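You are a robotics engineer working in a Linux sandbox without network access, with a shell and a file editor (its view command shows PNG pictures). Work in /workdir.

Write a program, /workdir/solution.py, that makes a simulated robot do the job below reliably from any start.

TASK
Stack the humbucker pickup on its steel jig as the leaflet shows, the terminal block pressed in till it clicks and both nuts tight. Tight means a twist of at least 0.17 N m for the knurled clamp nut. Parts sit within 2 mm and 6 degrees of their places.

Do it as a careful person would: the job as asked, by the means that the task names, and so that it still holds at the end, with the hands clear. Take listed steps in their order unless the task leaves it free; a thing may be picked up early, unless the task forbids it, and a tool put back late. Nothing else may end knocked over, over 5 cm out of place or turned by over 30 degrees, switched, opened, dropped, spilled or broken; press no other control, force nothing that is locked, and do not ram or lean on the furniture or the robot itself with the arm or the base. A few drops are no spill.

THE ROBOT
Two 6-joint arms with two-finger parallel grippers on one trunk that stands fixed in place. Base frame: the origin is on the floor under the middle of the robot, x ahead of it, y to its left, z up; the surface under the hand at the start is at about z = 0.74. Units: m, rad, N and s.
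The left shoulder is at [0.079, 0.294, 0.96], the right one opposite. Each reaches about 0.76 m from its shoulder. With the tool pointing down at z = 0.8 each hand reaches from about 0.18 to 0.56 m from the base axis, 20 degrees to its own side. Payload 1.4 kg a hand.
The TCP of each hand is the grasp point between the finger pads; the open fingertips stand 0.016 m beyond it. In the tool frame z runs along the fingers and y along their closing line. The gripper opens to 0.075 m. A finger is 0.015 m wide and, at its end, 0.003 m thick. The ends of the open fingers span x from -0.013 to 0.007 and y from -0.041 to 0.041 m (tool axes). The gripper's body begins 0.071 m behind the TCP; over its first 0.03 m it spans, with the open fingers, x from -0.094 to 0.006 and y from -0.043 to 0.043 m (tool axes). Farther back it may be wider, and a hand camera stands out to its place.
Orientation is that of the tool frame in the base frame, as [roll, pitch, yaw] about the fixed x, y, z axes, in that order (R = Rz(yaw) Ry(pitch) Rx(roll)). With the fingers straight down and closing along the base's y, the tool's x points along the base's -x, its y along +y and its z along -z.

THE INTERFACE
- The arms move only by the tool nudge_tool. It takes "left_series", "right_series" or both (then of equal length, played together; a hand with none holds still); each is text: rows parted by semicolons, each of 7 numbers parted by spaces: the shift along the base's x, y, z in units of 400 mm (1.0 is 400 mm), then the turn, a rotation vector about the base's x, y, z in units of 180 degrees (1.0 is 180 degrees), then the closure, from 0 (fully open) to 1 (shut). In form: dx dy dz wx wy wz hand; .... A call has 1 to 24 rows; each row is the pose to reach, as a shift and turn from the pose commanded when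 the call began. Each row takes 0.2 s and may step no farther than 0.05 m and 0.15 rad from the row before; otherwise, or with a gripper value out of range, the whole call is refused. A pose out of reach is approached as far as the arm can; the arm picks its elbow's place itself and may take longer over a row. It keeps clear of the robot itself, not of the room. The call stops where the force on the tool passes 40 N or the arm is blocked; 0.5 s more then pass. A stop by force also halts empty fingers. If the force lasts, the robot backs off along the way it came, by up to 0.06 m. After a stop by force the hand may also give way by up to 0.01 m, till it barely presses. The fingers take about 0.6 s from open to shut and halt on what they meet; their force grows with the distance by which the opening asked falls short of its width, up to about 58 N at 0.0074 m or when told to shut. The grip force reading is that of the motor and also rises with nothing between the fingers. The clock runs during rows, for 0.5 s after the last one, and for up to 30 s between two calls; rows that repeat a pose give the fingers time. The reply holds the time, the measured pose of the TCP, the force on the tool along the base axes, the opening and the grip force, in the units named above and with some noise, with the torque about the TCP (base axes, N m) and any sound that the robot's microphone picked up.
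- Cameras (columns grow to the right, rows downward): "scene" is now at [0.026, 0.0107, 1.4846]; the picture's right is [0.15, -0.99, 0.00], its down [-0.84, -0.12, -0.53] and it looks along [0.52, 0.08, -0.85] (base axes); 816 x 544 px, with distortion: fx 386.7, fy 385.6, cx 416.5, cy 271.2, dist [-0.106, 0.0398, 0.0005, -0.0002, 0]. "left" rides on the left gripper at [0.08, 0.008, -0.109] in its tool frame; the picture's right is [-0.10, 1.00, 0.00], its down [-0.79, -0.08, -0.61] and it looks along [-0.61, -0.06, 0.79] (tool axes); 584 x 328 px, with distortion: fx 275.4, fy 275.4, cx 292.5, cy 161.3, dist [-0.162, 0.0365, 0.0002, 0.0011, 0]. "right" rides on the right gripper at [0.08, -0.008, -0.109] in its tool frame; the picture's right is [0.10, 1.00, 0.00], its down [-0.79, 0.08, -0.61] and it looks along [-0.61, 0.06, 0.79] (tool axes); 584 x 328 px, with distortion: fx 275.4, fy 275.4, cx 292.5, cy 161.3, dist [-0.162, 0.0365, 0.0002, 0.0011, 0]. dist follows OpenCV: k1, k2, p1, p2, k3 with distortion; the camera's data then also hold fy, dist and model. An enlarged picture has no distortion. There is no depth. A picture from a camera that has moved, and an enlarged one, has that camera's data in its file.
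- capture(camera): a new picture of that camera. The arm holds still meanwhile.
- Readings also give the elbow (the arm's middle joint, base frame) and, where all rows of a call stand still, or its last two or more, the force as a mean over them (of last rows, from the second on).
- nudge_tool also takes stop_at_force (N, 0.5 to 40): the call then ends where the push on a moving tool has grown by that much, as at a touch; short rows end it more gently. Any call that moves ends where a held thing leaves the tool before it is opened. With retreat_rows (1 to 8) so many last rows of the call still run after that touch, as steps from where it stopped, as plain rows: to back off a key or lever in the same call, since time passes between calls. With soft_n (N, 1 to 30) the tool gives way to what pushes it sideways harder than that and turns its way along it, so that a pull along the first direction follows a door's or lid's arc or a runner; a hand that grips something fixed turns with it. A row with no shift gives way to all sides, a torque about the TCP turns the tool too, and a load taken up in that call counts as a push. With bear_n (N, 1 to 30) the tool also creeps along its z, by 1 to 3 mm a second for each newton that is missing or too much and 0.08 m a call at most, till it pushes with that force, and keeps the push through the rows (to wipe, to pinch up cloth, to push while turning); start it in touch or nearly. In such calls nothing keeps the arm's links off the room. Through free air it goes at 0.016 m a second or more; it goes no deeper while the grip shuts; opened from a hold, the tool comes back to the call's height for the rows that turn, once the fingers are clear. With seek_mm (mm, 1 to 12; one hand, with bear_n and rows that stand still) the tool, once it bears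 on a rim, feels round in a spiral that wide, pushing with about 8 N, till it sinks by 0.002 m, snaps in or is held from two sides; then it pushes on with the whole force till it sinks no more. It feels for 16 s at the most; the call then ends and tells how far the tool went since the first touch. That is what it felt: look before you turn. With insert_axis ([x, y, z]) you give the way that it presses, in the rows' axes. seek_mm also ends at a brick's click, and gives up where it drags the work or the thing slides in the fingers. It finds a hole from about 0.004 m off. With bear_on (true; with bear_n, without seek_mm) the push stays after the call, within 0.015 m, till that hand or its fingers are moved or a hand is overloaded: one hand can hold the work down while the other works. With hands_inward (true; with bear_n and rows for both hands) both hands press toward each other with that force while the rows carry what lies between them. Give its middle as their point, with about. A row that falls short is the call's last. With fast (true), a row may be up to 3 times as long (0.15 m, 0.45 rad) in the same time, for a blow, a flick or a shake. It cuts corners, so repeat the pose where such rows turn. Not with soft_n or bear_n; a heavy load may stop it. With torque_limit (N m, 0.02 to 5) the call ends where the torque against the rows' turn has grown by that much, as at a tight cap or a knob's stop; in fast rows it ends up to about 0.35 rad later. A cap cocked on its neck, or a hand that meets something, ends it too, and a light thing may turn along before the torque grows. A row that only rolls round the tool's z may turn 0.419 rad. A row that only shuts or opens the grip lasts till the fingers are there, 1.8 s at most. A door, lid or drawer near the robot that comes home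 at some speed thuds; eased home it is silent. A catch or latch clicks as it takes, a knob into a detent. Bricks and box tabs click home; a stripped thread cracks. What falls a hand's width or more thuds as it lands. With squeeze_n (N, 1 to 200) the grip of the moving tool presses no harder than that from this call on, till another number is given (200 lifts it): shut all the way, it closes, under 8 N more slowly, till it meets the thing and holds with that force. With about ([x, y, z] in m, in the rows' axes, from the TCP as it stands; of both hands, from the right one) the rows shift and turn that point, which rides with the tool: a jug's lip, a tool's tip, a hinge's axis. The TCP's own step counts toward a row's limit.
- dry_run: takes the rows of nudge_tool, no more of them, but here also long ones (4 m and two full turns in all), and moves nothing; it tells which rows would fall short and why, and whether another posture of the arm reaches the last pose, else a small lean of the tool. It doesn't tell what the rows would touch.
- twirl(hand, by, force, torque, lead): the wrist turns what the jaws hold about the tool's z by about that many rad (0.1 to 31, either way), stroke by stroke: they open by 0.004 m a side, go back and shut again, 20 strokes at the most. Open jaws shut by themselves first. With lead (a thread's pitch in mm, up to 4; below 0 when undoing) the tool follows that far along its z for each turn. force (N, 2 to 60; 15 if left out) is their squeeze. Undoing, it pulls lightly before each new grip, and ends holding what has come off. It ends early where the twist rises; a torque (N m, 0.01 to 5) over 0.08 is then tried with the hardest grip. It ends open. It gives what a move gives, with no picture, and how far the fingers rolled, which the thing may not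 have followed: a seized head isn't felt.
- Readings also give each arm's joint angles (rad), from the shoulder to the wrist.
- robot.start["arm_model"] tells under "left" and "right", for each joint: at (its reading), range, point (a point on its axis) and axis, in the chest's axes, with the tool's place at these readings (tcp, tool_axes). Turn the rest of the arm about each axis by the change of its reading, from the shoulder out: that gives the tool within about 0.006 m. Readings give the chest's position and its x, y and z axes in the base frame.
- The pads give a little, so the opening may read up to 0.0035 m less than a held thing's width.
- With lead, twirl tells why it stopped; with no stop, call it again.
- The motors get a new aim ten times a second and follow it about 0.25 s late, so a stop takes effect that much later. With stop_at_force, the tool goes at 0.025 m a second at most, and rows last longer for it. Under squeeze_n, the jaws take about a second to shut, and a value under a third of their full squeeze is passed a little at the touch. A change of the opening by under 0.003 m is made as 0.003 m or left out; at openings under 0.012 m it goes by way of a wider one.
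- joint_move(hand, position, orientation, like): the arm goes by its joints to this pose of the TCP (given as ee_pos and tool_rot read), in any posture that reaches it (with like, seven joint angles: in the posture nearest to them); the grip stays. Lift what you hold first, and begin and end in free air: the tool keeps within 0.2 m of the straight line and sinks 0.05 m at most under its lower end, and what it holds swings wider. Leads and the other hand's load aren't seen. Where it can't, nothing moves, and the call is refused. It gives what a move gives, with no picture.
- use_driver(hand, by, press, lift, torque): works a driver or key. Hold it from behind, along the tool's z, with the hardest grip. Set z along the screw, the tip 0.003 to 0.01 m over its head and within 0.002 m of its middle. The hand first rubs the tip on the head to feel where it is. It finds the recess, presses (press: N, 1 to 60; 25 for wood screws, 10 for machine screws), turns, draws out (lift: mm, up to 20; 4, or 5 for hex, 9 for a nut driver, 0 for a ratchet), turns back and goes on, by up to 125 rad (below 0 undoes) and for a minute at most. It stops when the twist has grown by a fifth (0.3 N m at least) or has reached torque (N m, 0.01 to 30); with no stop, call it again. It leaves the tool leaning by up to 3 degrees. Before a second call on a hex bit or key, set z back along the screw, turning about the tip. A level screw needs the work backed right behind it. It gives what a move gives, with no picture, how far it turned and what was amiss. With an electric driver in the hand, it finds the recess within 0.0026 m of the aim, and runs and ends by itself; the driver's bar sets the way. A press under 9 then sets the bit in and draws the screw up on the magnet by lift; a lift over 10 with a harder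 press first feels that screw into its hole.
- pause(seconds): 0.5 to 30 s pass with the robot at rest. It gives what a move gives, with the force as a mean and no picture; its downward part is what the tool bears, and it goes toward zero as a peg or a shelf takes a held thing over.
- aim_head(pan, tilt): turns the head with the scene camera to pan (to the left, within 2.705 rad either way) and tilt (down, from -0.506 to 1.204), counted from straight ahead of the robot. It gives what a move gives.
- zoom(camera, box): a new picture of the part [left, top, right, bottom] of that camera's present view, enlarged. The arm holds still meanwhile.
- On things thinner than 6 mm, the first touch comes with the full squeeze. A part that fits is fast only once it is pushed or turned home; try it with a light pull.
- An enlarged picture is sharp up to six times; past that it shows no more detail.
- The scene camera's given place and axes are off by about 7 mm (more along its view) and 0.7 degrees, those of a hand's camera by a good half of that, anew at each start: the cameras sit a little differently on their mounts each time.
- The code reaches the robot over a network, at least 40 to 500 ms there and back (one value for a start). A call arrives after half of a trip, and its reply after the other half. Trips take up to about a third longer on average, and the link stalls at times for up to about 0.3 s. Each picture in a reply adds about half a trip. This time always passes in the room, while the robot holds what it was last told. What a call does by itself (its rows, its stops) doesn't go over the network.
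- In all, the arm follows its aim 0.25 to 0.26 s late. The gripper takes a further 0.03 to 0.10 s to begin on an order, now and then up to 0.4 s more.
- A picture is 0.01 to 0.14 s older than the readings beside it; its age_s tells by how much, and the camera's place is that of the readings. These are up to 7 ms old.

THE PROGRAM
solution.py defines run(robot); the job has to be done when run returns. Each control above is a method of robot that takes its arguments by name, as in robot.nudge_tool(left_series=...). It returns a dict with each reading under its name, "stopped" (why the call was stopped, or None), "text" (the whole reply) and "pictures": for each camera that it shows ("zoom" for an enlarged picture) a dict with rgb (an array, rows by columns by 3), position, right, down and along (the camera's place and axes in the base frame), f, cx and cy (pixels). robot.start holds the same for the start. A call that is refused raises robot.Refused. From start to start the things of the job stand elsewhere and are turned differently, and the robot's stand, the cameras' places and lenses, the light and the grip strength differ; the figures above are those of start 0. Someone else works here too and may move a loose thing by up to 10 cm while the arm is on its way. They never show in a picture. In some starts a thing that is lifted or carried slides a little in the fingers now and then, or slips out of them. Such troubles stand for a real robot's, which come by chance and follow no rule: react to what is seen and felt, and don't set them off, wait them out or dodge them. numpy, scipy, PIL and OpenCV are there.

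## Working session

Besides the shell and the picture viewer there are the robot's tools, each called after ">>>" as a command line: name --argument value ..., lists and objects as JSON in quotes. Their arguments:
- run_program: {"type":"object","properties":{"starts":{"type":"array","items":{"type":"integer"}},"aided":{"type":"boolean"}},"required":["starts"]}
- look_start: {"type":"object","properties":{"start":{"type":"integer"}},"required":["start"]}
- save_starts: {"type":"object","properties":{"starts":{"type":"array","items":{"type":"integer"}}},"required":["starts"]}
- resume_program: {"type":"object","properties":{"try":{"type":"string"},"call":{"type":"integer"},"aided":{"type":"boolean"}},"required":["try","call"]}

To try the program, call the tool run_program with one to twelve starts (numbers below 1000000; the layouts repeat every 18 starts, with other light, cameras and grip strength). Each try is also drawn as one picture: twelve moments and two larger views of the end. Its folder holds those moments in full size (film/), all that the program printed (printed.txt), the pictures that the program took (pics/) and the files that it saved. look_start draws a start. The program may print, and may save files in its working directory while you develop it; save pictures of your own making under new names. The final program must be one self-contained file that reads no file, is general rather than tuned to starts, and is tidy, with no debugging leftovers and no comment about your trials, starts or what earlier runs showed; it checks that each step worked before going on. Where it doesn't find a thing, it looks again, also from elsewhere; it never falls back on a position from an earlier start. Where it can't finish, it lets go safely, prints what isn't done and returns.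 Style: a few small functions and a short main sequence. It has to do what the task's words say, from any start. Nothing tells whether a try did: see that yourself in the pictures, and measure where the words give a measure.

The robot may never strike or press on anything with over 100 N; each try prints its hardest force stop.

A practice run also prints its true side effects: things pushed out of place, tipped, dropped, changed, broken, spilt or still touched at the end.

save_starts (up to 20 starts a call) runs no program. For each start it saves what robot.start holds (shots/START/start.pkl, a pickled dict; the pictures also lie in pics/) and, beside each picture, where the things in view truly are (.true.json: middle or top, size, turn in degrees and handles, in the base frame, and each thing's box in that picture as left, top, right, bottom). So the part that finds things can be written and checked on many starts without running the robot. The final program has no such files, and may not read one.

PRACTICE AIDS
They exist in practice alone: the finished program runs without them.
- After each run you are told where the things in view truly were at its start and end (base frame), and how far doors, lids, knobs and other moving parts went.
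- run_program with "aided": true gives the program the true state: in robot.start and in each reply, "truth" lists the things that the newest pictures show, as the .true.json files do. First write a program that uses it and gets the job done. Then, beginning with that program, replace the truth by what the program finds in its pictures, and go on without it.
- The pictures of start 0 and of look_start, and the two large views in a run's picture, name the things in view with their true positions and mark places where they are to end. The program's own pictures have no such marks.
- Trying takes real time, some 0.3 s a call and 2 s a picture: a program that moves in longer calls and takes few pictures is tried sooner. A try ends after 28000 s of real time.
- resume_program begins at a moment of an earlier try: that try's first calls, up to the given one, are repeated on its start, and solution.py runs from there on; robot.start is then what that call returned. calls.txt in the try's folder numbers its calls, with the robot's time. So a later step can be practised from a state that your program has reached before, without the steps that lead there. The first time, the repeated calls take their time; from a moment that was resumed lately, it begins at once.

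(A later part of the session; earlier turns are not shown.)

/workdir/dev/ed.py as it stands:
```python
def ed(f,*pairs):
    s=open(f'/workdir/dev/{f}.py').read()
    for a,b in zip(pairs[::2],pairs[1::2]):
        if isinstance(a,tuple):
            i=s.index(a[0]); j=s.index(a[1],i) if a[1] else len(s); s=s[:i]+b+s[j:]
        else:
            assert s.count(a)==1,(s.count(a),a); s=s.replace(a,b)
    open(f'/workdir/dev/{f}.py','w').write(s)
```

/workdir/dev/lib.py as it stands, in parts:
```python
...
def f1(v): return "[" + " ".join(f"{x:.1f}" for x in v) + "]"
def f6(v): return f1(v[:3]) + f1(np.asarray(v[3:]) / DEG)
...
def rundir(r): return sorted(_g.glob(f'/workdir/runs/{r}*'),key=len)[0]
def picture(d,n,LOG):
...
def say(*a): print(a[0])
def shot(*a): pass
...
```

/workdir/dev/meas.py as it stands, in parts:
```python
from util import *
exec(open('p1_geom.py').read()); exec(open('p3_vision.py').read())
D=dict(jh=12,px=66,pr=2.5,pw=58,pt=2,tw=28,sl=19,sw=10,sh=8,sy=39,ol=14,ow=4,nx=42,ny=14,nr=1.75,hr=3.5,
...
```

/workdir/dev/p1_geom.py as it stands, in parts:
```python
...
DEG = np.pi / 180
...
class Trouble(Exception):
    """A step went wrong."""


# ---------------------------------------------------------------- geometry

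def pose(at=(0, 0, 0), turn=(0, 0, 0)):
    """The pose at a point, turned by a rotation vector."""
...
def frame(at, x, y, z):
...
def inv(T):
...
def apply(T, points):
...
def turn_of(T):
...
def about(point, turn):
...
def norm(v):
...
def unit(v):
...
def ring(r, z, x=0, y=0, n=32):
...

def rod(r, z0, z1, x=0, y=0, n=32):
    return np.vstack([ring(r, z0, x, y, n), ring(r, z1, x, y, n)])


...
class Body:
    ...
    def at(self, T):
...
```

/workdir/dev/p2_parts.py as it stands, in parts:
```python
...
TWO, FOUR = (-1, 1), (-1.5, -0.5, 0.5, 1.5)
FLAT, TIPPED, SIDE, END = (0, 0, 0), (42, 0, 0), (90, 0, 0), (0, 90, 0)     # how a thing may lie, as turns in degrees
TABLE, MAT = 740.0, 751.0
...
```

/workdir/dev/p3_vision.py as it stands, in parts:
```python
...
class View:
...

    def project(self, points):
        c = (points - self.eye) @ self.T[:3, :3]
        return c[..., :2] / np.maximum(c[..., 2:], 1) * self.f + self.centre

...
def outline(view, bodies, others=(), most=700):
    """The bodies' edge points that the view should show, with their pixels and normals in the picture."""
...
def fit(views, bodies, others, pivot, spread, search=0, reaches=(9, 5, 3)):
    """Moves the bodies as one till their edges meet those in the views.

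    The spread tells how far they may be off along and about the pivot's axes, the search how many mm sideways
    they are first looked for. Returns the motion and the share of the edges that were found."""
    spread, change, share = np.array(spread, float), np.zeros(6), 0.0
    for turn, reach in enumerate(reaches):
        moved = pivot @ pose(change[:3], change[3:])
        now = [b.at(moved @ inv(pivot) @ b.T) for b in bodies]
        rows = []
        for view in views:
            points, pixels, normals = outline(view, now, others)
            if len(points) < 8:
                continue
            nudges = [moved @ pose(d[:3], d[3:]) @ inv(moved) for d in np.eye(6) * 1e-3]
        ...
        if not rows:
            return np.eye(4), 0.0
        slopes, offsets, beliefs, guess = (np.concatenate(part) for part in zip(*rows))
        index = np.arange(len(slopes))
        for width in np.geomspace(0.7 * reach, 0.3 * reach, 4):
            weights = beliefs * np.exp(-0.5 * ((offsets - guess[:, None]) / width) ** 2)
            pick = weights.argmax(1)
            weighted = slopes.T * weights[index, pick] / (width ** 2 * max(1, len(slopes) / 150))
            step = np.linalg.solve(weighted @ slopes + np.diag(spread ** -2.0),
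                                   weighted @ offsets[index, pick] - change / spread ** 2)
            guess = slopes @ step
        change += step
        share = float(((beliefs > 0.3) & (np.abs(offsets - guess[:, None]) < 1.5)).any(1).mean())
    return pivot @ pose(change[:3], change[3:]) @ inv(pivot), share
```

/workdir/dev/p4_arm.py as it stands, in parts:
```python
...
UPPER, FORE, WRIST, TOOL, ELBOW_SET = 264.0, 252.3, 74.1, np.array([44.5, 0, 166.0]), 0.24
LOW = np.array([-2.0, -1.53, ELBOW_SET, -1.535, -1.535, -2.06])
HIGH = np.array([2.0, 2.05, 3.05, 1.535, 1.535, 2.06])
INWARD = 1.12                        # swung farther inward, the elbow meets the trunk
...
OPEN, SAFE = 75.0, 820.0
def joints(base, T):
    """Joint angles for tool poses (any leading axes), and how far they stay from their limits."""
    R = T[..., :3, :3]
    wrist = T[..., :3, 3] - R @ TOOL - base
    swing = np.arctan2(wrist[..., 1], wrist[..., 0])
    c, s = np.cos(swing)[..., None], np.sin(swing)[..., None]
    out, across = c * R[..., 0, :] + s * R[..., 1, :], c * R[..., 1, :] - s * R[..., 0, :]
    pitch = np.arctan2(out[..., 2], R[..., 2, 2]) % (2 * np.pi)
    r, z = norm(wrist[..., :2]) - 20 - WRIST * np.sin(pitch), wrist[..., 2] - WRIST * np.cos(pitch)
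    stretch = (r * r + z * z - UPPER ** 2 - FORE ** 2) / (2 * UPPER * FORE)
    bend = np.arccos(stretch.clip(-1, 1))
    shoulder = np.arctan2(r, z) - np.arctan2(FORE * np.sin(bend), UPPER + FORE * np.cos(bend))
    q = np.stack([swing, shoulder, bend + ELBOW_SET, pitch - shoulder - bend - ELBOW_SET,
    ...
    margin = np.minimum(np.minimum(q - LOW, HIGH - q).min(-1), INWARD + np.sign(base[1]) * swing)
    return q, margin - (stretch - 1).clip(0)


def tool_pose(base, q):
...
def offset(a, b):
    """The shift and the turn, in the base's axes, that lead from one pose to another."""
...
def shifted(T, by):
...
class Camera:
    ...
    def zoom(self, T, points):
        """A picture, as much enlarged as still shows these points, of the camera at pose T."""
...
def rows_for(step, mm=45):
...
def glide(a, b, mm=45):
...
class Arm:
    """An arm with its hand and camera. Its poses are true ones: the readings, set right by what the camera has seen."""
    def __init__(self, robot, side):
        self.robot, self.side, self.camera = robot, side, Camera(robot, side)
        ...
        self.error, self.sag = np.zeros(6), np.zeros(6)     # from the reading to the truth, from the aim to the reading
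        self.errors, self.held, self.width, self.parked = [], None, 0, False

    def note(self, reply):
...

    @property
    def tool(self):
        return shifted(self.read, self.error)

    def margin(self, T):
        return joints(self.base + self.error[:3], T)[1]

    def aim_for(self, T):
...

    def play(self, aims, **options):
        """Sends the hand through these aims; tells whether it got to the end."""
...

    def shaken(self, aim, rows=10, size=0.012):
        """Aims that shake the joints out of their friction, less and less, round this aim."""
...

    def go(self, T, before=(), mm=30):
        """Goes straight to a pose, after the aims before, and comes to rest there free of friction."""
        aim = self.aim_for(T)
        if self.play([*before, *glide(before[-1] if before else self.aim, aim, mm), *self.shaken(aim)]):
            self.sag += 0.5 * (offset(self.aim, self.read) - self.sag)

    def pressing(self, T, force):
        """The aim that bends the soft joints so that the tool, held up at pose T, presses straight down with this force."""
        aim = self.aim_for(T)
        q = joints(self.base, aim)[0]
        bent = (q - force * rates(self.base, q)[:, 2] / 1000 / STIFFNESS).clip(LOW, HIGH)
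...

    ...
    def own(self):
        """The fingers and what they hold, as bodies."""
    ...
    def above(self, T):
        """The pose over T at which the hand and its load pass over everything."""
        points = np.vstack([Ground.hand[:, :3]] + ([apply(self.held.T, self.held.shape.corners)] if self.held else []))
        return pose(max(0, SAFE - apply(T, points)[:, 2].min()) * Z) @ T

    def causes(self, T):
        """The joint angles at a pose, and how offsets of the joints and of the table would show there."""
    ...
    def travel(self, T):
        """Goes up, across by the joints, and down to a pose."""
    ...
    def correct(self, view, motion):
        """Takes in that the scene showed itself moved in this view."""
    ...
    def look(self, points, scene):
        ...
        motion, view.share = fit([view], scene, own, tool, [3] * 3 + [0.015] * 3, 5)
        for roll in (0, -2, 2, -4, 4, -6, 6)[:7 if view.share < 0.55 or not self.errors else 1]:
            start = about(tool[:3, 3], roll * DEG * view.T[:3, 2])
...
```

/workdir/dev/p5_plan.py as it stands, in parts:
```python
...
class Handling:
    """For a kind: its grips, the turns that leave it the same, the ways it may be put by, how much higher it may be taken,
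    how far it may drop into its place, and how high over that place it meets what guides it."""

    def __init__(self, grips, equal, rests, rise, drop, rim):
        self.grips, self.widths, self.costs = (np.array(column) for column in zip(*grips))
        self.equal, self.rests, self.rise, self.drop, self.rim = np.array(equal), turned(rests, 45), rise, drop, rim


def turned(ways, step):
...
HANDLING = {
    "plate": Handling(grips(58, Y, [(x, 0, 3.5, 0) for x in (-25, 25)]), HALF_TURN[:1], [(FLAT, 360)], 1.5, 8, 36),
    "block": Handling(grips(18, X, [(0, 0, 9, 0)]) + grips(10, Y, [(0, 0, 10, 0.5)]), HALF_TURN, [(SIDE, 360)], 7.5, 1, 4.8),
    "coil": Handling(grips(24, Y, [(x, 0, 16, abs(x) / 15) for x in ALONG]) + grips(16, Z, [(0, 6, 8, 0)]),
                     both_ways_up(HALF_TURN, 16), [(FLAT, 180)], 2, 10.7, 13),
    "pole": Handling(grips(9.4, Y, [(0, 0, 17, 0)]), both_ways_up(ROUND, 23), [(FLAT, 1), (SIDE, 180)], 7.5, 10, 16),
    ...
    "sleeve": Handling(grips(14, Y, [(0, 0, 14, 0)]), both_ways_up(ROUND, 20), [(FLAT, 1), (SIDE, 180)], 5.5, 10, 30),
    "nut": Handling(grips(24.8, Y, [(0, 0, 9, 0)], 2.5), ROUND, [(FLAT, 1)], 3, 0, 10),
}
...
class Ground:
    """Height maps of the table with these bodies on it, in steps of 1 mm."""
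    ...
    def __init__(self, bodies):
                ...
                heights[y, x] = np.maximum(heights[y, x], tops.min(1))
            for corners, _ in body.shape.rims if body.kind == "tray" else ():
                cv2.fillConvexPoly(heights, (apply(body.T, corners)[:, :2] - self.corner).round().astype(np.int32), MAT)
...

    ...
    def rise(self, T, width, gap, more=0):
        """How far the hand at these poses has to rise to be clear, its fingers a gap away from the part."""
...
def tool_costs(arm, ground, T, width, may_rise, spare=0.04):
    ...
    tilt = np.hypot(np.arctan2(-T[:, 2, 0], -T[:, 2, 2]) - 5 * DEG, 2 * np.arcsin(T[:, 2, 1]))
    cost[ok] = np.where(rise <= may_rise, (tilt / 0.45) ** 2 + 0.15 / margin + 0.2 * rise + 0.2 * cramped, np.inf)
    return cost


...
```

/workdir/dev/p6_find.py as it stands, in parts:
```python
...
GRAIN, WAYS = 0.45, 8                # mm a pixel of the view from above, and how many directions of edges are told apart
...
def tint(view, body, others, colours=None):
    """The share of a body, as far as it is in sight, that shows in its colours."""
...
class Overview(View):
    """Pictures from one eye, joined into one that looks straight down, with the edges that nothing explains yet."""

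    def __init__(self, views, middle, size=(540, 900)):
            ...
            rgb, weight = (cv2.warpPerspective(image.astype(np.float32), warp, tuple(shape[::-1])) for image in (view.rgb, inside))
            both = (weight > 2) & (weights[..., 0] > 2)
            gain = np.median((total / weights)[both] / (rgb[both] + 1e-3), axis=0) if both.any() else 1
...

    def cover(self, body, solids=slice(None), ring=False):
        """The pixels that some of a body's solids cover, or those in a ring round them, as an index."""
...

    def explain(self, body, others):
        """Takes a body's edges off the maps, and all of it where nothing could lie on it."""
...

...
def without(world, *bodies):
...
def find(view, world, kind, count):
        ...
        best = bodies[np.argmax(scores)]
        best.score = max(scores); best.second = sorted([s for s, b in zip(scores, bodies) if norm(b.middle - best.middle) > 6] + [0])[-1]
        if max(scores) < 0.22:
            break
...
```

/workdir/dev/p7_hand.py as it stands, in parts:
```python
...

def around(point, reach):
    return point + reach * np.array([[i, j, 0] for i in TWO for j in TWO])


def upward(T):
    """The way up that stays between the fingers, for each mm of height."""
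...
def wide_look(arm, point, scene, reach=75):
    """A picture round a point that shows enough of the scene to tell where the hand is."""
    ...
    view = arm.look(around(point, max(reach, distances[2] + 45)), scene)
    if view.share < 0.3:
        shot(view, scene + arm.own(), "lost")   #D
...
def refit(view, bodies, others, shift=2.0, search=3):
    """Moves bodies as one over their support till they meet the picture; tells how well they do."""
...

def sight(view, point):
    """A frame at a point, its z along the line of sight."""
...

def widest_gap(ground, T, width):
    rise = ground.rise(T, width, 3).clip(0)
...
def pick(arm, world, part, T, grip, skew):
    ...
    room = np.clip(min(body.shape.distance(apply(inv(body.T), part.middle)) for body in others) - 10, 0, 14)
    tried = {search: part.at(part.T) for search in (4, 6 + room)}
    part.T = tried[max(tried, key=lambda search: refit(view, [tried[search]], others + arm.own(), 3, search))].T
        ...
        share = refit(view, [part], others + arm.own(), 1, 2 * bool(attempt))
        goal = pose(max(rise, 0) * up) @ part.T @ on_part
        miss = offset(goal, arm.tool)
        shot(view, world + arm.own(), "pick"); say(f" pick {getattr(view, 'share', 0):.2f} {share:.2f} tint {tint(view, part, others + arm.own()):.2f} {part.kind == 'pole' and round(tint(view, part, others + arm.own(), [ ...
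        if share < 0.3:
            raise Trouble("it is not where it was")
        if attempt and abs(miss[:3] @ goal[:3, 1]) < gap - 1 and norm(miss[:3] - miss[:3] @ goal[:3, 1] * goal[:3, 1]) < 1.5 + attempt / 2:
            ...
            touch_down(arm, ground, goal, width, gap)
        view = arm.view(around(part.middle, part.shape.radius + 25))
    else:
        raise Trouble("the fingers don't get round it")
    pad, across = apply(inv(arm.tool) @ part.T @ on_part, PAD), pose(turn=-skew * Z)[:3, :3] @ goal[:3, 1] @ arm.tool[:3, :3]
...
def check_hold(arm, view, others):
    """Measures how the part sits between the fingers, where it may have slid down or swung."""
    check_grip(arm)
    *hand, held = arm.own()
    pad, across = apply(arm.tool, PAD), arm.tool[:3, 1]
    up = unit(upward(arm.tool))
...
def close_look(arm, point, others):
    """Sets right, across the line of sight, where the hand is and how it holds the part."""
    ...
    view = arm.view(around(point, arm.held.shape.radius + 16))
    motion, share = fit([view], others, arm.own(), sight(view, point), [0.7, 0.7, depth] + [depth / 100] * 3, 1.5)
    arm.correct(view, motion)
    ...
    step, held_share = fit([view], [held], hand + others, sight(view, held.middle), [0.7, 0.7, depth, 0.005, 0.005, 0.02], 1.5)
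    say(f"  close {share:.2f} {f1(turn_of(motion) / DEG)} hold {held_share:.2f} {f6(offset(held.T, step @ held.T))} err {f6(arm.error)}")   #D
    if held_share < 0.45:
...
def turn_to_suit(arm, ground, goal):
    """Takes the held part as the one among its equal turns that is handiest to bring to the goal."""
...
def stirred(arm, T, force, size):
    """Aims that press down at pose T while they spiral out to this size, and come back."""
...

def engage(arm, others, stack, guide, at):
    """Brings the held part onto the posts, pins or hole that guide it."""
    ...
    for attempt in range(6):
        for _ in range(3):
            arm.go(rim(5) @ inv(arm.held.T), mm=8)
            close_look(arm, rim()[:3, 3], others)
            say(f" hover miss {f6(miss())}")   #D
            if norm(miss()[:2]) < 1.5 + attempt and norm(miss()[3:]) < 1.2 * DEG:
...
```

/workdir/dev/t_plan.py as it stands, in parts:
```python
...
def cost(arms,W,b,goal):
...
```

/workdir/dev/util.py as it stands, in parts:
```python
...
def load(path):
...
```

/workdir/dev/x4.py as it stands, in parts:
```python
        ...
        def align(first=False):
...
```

```bash
cd /workdir/dev; export OMP_NUM_THREADS=1 OPENBLAS_NUM_THREADS=1; mkdir -p old6; cp p[0-9]_*.py old6/; python - <<'E'
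from ed import ed
ed('p3_vision',
 '''    spread, change, share = np.array(spread, float), np.zeros(6), 0.0
''','''    spin = np.r_[0, 0, 0, bodies[0].T[:3, 2] @ pivot[:3, :3]] * (len(bodies) == 1 and bodies[0].kind in ("pole", "sleeve", "nut"))
    prior, change, share = np.diag(np.array(spread, float) ** -2) + 1e6 * np.outer(spin, spin), np.zeros(6), 0.0
''',
 '''            step = np.linalg.solve(weighted @ slopes + np.diag(spread ** -2.0),
                                   weighted @ offsets[index, pick] - change / spread ** 2)
''','''            step = np.linalg.solve(weighted @ slopes + prior, weighted @ offsets[index, pick] - prior @ change)
''')
ed('p4_arm',
 'LOW = np.array([-2.0, -1.53, ELBOW_SET, -1.535','LOW = np.array([-2.0, -1.53, ELBOW_SET + np.arccos(0.99), -1.535',
 '2.05, 3.05, 1.535','2.05, 2.72, 1.535',
 'stretch.clip(-1, 1))','stretch.clip(-1, 0.99))','(stretch - 1).clip(0)','(stretch - 0.99).clip(0)',
 '''        self.errors, self.held, self.width, self.parked = [], None, 0, False
''','''        self.errors, self.failures, self.held, self.width, self.parked = [], [], None, 0, False
''',
 ('    def play(self','    def shaken('),'''    def reachable(self, T):
        """The pose itself, or the nearest one that the joints allow."""
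        q, margin = joints(self.base, T)
        return T if margin > -1e-4 else tool_pose(self.base, q.clip(LOW, HIGH))

    def play(self, aims, **options):
        """Sends the hand through these aims; tells whether it got to the end or was stopped by a torque limit."""
        aims = [self.reachable(aim) for aim in aims]
        steps = [(a, offset(a, b)) for a, b in zip([self.aim, *aims], aims)]
        aims = [shifted(a, step * share) for a, step in steps for share in np.linspace(0, 1, 2 + int(rows_for(step) / 1.05))[1:]]
        for first in range(0, len(aims), 24):
            rows = [[*offset(self.aim, aim) / np.repeat([400, np.pi], 3), 1 - self.asked / OPEN] for aim in aims[first:first + 24]]
            series = ";".join(" ".join(f"{value:.6f}" for value in row) for row in rows)
            self.note(self.robot.nudge_tool(**{self.side + "_series": series}, **options))
            if self.reply["stopped"] or "out of reach" in self.reply["text"]:
                self.aim = shifted(self.read, -self.sag)
                if "torque_limit" in options and "torque" in str(self.reply["stopped"]):
                    return False
                raise Trouble(self.reply["stopped"] or "the arm doesn't reach there")
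            self.aim = aims[first:first + 24][-1]
        return True

''',
 ('        if self.play([*before','    def pressing('),'''        self.play([*before, *glide(before[-1] if before else self.aim, aim, mm), *self.shaken(aim)])
        short = offset(self.aim, self.read) - self.sag
        if norm(short[:3]) > 30:
            raise Trouble("something is in the hand's way")
        self.sag += 0.5 * short / max(1, norm(short[:3]) / 8)

''',
 '''        return pose(max(0, SAFE - apply(T, points)[:, 2].min()) * Z) @ T
''','''        for _ in range(3):
            T = self.reachable(pose(max(0, SAFE - apply(T, points)[:, 2].min()) * Z) @ T)
        return T
''',
 ('        for roll in (0, -2',None),'''        starts = [(about(tool[:3, 3], roll * DEG * view.T[:3, 2]), 22) for roll in (0, -2, 2, -4, 4, -6, 6)]
        starts += [(pose(view.T[:3, :3] @ shift), 5) for shift in ring(11, 0, n=8)]
        for start, reach in starts if view.share < 0.7 or not self.errors else starts[:1]:
            for search in (reach, 3):
                step, share = fit([view], [b.at(start @ b.T) for b in scene], own, tool, [6] * 3 + [0.05] * 3, search, (9, 6, 4, 3))
                start = step @ start
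            if share > view.share + 0.03:
                motion, view.share = start, share
        if view.share > 0.45:
            self.correct(view, motion)
            self.errors.append((*self.causes(self.tool), self.error))
        return view
''')
ed('p5_plan',
 '''    cost[ok] = np.where(rise <= may_rise, (tilt / 0.45) ** 2 + 0.15 / margin + 0.2 * rise + 0.2 * cramped, np.inf)
''','''    failed = sum((T[:, :3, :3] * failure[:3, :3]).sum((1, 2)) > 1 + 2 * np.cos(12 * DEG) for failure in arm.failures)
    cost[ok] = np.where(rise <= may_rise, (tilt / 0.45) ** 2 + 0.15 / margin + 0.2 * rise + 0.2 * cramped + 2 * failed, np.inf)
''')
ed('p6_find',
 ('''    """Pictures from one eye''','''            both = (weight'''),'''    """Pictures of a camera, joined into one that looks straight down, with the edges that nothing explains yet."""

    def __init__(self, camera, T, middle):
        eye, shape = T[:3, 3], (np.array([540, 900]) / GRAIN).astype(int)
        self.T, self.f = frame(eye, -Y, -X, -Z), (eye[2] - MAT) / GRAIN
        self.centre = shape[::-1] / 2 + (middle - eye)[1::-1] / GRAIN
        total, weights = np.zeros((*shape, 3), np.float32), np.full((*shape, 1), 1e-6, np.float32)
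        for view in [camera.zoom(T, around(middle + [x, y, 0], 165)) for x in (-130, 130) for y in (-295, 0, 295)]:
            corners = np.float32([[0, 0], [0, 1], [1, 0], [1, 1]] * view.size)
            warp = self.projection @ inv(view.projection)
            inside = np.minimum(*np.meshgrid(*(np.minimum(np.arange(n), np.arange(n)[::-1]) for n in view.size)))
            rgb, weight = (cv2.warpPerspective(image.astype(np.float32), warp, tuple(shape[::-1])) for image in (view.rgb, inside))
''',
 '''            corners = np.float32([[0, 0], [0, 1], [1, 0], [1, 1]] * view.size)
''','',
 ('''    def explain(self''','''        for corners, _ in body.shape.rims'''),'''    def explain(self, body, others, bearing=()):
        """Takes a body's edges off the maps, and all of it but for the kinds that may be bearing something."""
        _, pixels, normals = outline(self, [body], others, 5000)
        taken = np.zeros_like(self.bare)
        if body.kind not in ("board", "tray", "riser", *bearing):
            taken[self.cover(body, slice(body.kind == "jig", None))] = 1
''',
 '''        best.score = max(scores); best.second = sorted([s for s, b in zip(scores, bodies) if norm(b.middle - best.middle) > 6] + [0])[-1]
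''','''        best.score = max(scores); best.second = sorted([s for s, b in zip(scores, bodies) if norm(b.middle - best.middle) > 6] + [0])[-1]   #D
''')
ed('p3_vision',
 '''    def project(self, points):
''','''    @property
    def projection(self):
        return np.array([[self.f, 0, self.centre[0]], [0, self.f, self.centre[1]], [0, 0, 1]]) @ self.T[:3, :3].T

    def project(self, points):
''')
ed('p1_geom','''def rod(''','''def around(point, reach):
    return point + reach * np.array([[i, j, 0] for i in (-1, 1) for j in (-1, 1)])


def rod(''')
ed('p7_hand',
 ('def around(','def upward('),'',
 'if view.share < 0.3:','if view.share < 0.45:',
 '''def sight(view''','''def seek(view, bodies, others, reach):
    """Like refit, for bodies that may have been pushed as far as the reach; they stay as they are if they aren't found."""
    best = 0, bodies
    for search, turn in [(4, 0)] + [(reach, turn * reach / 2 / max(bodies[0].shape.radius, 25)) for turn in (0, -1, 1, -2, 2)]:
        moved = [body.at(about(bodies[0].middle, turn * Z) @ body.T) for body in bodies]
        if (share := refit(view, moved, others, 3, search)) > best[0] + 0.03:
            best = share, moved
        if best[0] > 0.75:
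            break
    for body, there in zip(bodies, best[1]) if best[0] > 0.5 else ():
        body.T = there.T
    return best[0]


def outlook(arm, point, distance, aside=0):
    """A pose so far from a point that shows it to the hand's camera, as steeply as the arm's reach allows."""
    yaw = np.arctan2(*(point - arm.base)[1::-1]) + aside
    poses = [pose(point, yaw * Z) @ pose(turn=(180 - tilt) * DEG * Y) @ pose(-distance * Z) for tilt in range(0, 56, 5)]
    return arm.above(poses[np.argmax(arm.margin(np.array(poses)).clip(None, 0.15))])


def sight(view''',
 ('    tried = {search','        goal = pose(max(rise'),'''    seek(view, [part], others + arm.own(), 6 + room)
    for attempt in range(6):
        was = part.T   #D
        share = refit(view, [part], others + arm.own(), 1, 0)
''',
 'if share < 0.3:\n            raise Trouble("it is not where it was")','if share < 0.35 or tint(view, part, others + arm.own()) < 0.06:\n            raise Missing("it is not where it was")',
 '''        view = arm.view(around(part.middle, part.shape.radius + 25))
    else:''','''        view = arm.view(around(part.middle, part.shape.radius + 25))
        align(arm, view, [part], others + arm.own(), part.middle)
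    else:''',
 '''def widest_gap(''','''def align(arm, view, bodies, others, point, depth=0.01):
    """Sets right, across the line of sight to a point, where the hand is; tells how well the bodies meet the picture."""
    spread = [1.5, 1.5, depth] + [depth / 100] * 3
    near_by, farther = (fit([view], bodies, others, sight(view, point), spread, search) for search in (1.5, 4.5))
    motion, share = farther if farther[1] > near_by[1] + 0.05 else near_by
    arm.correct(view, motion)
    return share


def widest_gap(''',
 ('    motion, share = fit([view], others, arm.own(), sight','    *hand, held = arm.own()\n    step'),'''    if (share := align(arm, view, others, arm.own(), point, depth)) < 0.3:
        view = wide_look(arm, point, others, 100)
''',
 '{share:.2f} {f1(turn_of(motion) / DEG)} hold','{share:.2f} hold',
 ('def engage(',None),'''def approach(arm, others, stack, guide, at):
    """Brings the held part over its place, and has a good look at both."""
    goal = guide.T @ pose(at)
    turn_to_suit(arm, Ground(others), goal)
    arm.travel(goal @ pose((HANDLING[arm.held.kind].rim + 16) * Z) @ inv(arm.held.T))
    view = wide_look(arm, goal[:3, 3], others, 100)
    was = guide.T   #D
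    share = seek(view, stack, without(others, *stack) + arm.own(), 12)
    shot(view, others + arm.own(), "wide"); say(f" wide {view.share:.2f} {share:.2f} stack {f6(offset(was, guide.T))} err {f6(arm.error)} miss {f6(offset(goal, arm.tool @ arm.held.T))}")   #D
    if share < 0.5:
        raise Trouble("the jig is not where it was")
    check_hold(arm, view, others)


def enter(arm, others, rim, attempt):
    """Sets the held part on the rim of what guides it and stirs it there; tells how high over the rim it ends."""
    def miss():
        return offset(rim, arm.tool @ arm.held.T)

    for _ in range(4):
        arm.go(rim @ pose(5 * Z) @ inv(arm.held.T), mm=8)
        close_look(arm, rim[:3, 3], others)
        say(f" hover miss {f6(miss())}")   #D
        if norm(miss()[:2]) < 1.5 + attempt / 2 and norm(miss()[3:]) < 1.2 * DEG:
            break
    if norm(miss()[:2]) > 6 or norm(miss()[3:]) > 6 * DEG:
        raise Trouble("the hand doesn't get over the place")
    T = rim @ inv(arm.held.T)
    down = [arm.aim_for(pose(z * Z) @ T) for z in (3.5, 2, 0.5)] + [arm.pressing(T, force) for force in (1, 2)]
    for size in (3, 4.5, 6)[:2 + (attempt > 0)]:
        arm.play(down + stirred(arm, T, 3.2, size))
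        down = []
        if miss()[2] > -5 or norm(miss()[:2]) > 4:
            close_look(arm, rim[:3, 3], others)
        say(f" stir {size} miss {f6(miss())}")   #D
        if miss()[2] < -HANDLING[arm.held.kind].sink:
            break
    return miss()[2]


def engage(arm, others, goal, seat):
    """Brings the held part onto its posts, pins or hole and has it seated. Where it rests on the rim tells how to aim better."""
    handling, ground = HANDLING[arm.held.kind], Ground(others)
    rim = goal @ pose(handling.rim * Z)
    for attempt in range(6):
        height = enter(arm, others, rim, attempt)
        if height < -handling.sink and seat(arm, ground, goal):
            return
        ray = unit((arm.tool @ arm.mount - rim)[:3, 3])
        rim = pose(ray * (ray[2] * height * (abs(height) < 5) / (ray[2] ** 2 + 0.25) + (-1) ** attempt * attempt * (1 - ray[2] ** 2))) @ rim
    raise Trouble("it doesn't go in")


def lower(arm, ground, goal):
    """Slides the held part down its guide, as far as the fingers can follow, stirring it; tells whether it got there."""
    def height():
        return (arm.tool @ arm.held.T - goal)[2, 3]

    T = pose((arm.tool @ arm.held.T - goal)[:3, 3] * [1, 1, 0]) @ goal @ inv(arm.held.T)
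    low, size = (ground.rise(T, arm.width, 3) - 1).clip(0), 2
    while height() > low + 1.5 and size < 7:
        before = height()
        depth = min(before - low + 5, 12)
        arm.play(stirred(arm, pose((before - depth + 5) * goal[:3, 2]) @ T, 2.2, size))
        size = size + 1.5 if height() > before - 1.5 else 2
        say(f" lower to {low:.1f} miss {f6(offset(goal, arm.tool @ arm.held.T))}")   #D
    arm.play(arm.shaken(arm.pressing(pose(height() * goal[:3, 2]) @ T, 0.7), 6))
    return height() < low + 4.5


def press_home(arm, ground, goal):
    """Pushes the held block down, harder and harder; tells whether it clicks."""
    def clicked():
        return "snap" in arm.heard or "click" in arm.heard

    start, force = arm.tool, 3
    while not clicked() and force < 31 and norm(offset(start, arm.tool)[:3]) < 6 + 0.6 * force:
        force += 4
        arm.play([arm.pressing(arm.tool, force - short) for short in (3, 2, 1, 0, 0)])
        say(f" press {force} miss {f6(offset(goal, arm.tool @ arm.held.T))} F {arm.reply[arm.side + '_contact_force']}")   #D
    arm.play(glide(arm.aim, arm.pressing(start, 1), 12))
    return clicked()


def find_in_place(arm, part, others, stack):
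    """How far a part stands above its place, which is its pose; None if it isn't seen there."""
    view = wide_look(arm, part.middle, others + [part] * (part.shape.radius > 30), 100)
    refit(view, stack + [part], without(others, *stack) + arm.own(), 1, 1)
    view = arm.view(around(part.middle, part.shape.radius + 25))
    align(arm, view, others, arm.own() + [part], part.middle)
    fits = [(*fit([view], [part.at(part.T @ pose(z * Z))], others + arm.own(), pose(part.middle), [0.1, 0.1, 1.5, 0.01, 0.01, 0.005], 0), z)
            for z in np.arange(0, HANDLING[part.kind].rim + 2, 2.0)]
    motion, share, z = max(fits, key=lambda found: found[1] - 0.004 * found[2])
    seen = part.at(motion @ part.T @ pose(z * Z))
    shot(view, others + [seen] + arm.own(), "placed"); say(f" placed {share:.2f} tint {tint(view, seen, others + arm.own()):.2f} off {f6(offset(part.T, seen.T))}", 1)   #D
    if share < 0.5 or tint(view, seen, others + arm.own()) < 0.12:
        return None
    height = (seen.T - part.T)[2, 3]
    if height < 2 and part.shape.radius > 30:
        refit(view, [part], others + arm.own(), 0.3, 0)
    return height


def height_of(arm, part, others, stack):
    """How far a part stands above its place, looked for from where the hand is and then from elsewhere."""
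    for aside in (None, 0.5, -0.5):
        if aside:
            arm.asked = OPEN
            arm.travel(outlook(arm, part.top, 50, aside))
        if (height := find_in_place(arm, part, others, stack)) is not None:
            return height
    raise Trouble("it is not to be seen in its place")
''')
ed('p1_geom','''    """A step went wrong."""
''','''    """A step went wrong."""


class Missing(Trouble):
    """A part is not where it was thought to be."""
''')
ed('p5_plan',
 '''    how far it may drop into its place, and how high over that place it meets what guides it."""

    def __init__(self, grips, equal, rests, rise, drop, rim):''','''    how far it may drop into its place, how high over that place it meets its guide, and how far it sinks as that takes it."""

    def __init__(self, grips, equal, rests, rise, drop, rim, sink=2.3):''',
 'self.rise, self.drop, self.rim = np.array(equal), turned(rests, 45), rise, drop, rim','self.rise, self.drop = np.array(equal), turned(rests, 45), rise, drop\n        self.rim, self.sink = rim, sink',
 'ROUND, [(FLAT, 1)], 3, 0, 10)','ROUND, [(FLAT, 1)], 3, 0, 10, 0.8)')
E
cat > t_n.py <<'E'
from lib import *
class A:
    def __init__(s,y): s.base=np.array([60,y,960.]); s.error=np.zeros(6)
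    margin=Arm.margin
d=rundir('021_start0'); S=pickle.load(open(d+'/log.pkl','rb'))[2]; st=pickle.loads(S[min(S)]); arms=[A(300),A(-300)]
for a,(f,_,_) in zip(arms,st[4]): a.base=f['base']; print(a.base)
H=HANDLING['nut']; G=[g for g in H.grips if g[2,2]<-0.68]
print(len(G))
turns=np.array([pose(turn=-a*Z) for a in np.arange(0,4*np.pi,0.12)])
for s in range(18):
    W=pickle.load(open(f'/tmp/w{s}.pkl','rb')); rows=W if isinstance(W,list) else W[0]
    jig=[r for r in rows if (r[0] if isinstance(r,tuple) else r.kind)=='jig'][0]; J=jig[1] if isinstance(jig,tuple) else jig.T
    out=[]
    for i in TWO:
        N=J@pose([i*66,0,45]); o=f1(N[:2,3])
        for a in arms:
            best=[]
            for g in G:
                ok=a.margin(N@turns@g)>0.1
                best.append((max(map(len,np.split(ok,np.flatnonzero(~ok))))-1,round(np.arcsin(g[2,0])/DEG)))
            n,t=max(best,key=lambda b:b[0]-abs(abs(b[1])-15)/15); o+=f' {n*0.12/DEG:.0f}@{t}'
        out.append(o)
    print(s,*out,sep='   ')
E
ls /tmp/w*.pkl | wc -l; python t_n.py
```

```text
18
[ 60.1 300.  960. ]
[  60.1 -300.   960. ]
74
0   [476.8 -13.9] 206@-10 234@-8   [476.6 118.1] 241@5 124@-45
1   [482.3 -22.0] 165@-23 234@-8   [482.6 110.0] 241@2 124@-45
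2   [496.5 29.1] 227@-15 158@-42   [364.5 31.4] 248@13 241@5
3   [475.7 -14.0] 220@-10 234@-8   [475.9 118.0] 241@5 124@-45
4   [532.5 -4.5] 144@-42 151@-45   [534.7 127.5] 227@-15 83@-45
5   [485.1 87.9] 241@0 138@-45   [486.8 219.9] 241@8 21@-45
6   [480.4 -22.4] 165@-23 234@-8   [480.8 109.6] 241@2 131@-45
7   [487.1 -17.2] 165@-27 227@-12   [487.1 114.8] 241@2 117@-42
8   [485.3 66.7] 234@-8 138@-38   [356.5 95.5] 254@20 234@-5
9   [477.8 -12.2] 206@-10 234@-8   [477.5 119.8] 241@5 124@-45
10   [448.9 -6.5] 234@-8 234@-8   [391.4 112.3] 254@18 165@-22
11   [477.2 82.4] 234@-8 144@-45   [477.6 214.4] 241@10 48@-45
12   [445.4 181.1] 254@18 96@-40   [352.7 274.7] 268@25 0@15
13   [485.8 106.7] 234@-8 124@-42   [507.7 236.9] 241@5 0@15
14   [467.7 85.4] 234@-8 144@-40   [466.9 217.4] 241@10 55@-45
15   [480.6 32.5] 227@-15 158@-27   [480.5 164.5] 241@5 96@-45
16   [479.2 182.4] 241@8 83@-45   [478.5 314.4] 241@10 0@15
17   [491.9 24.3] 227@-10 158@-40   [383.4 99.6] 248@15 227@-10
```

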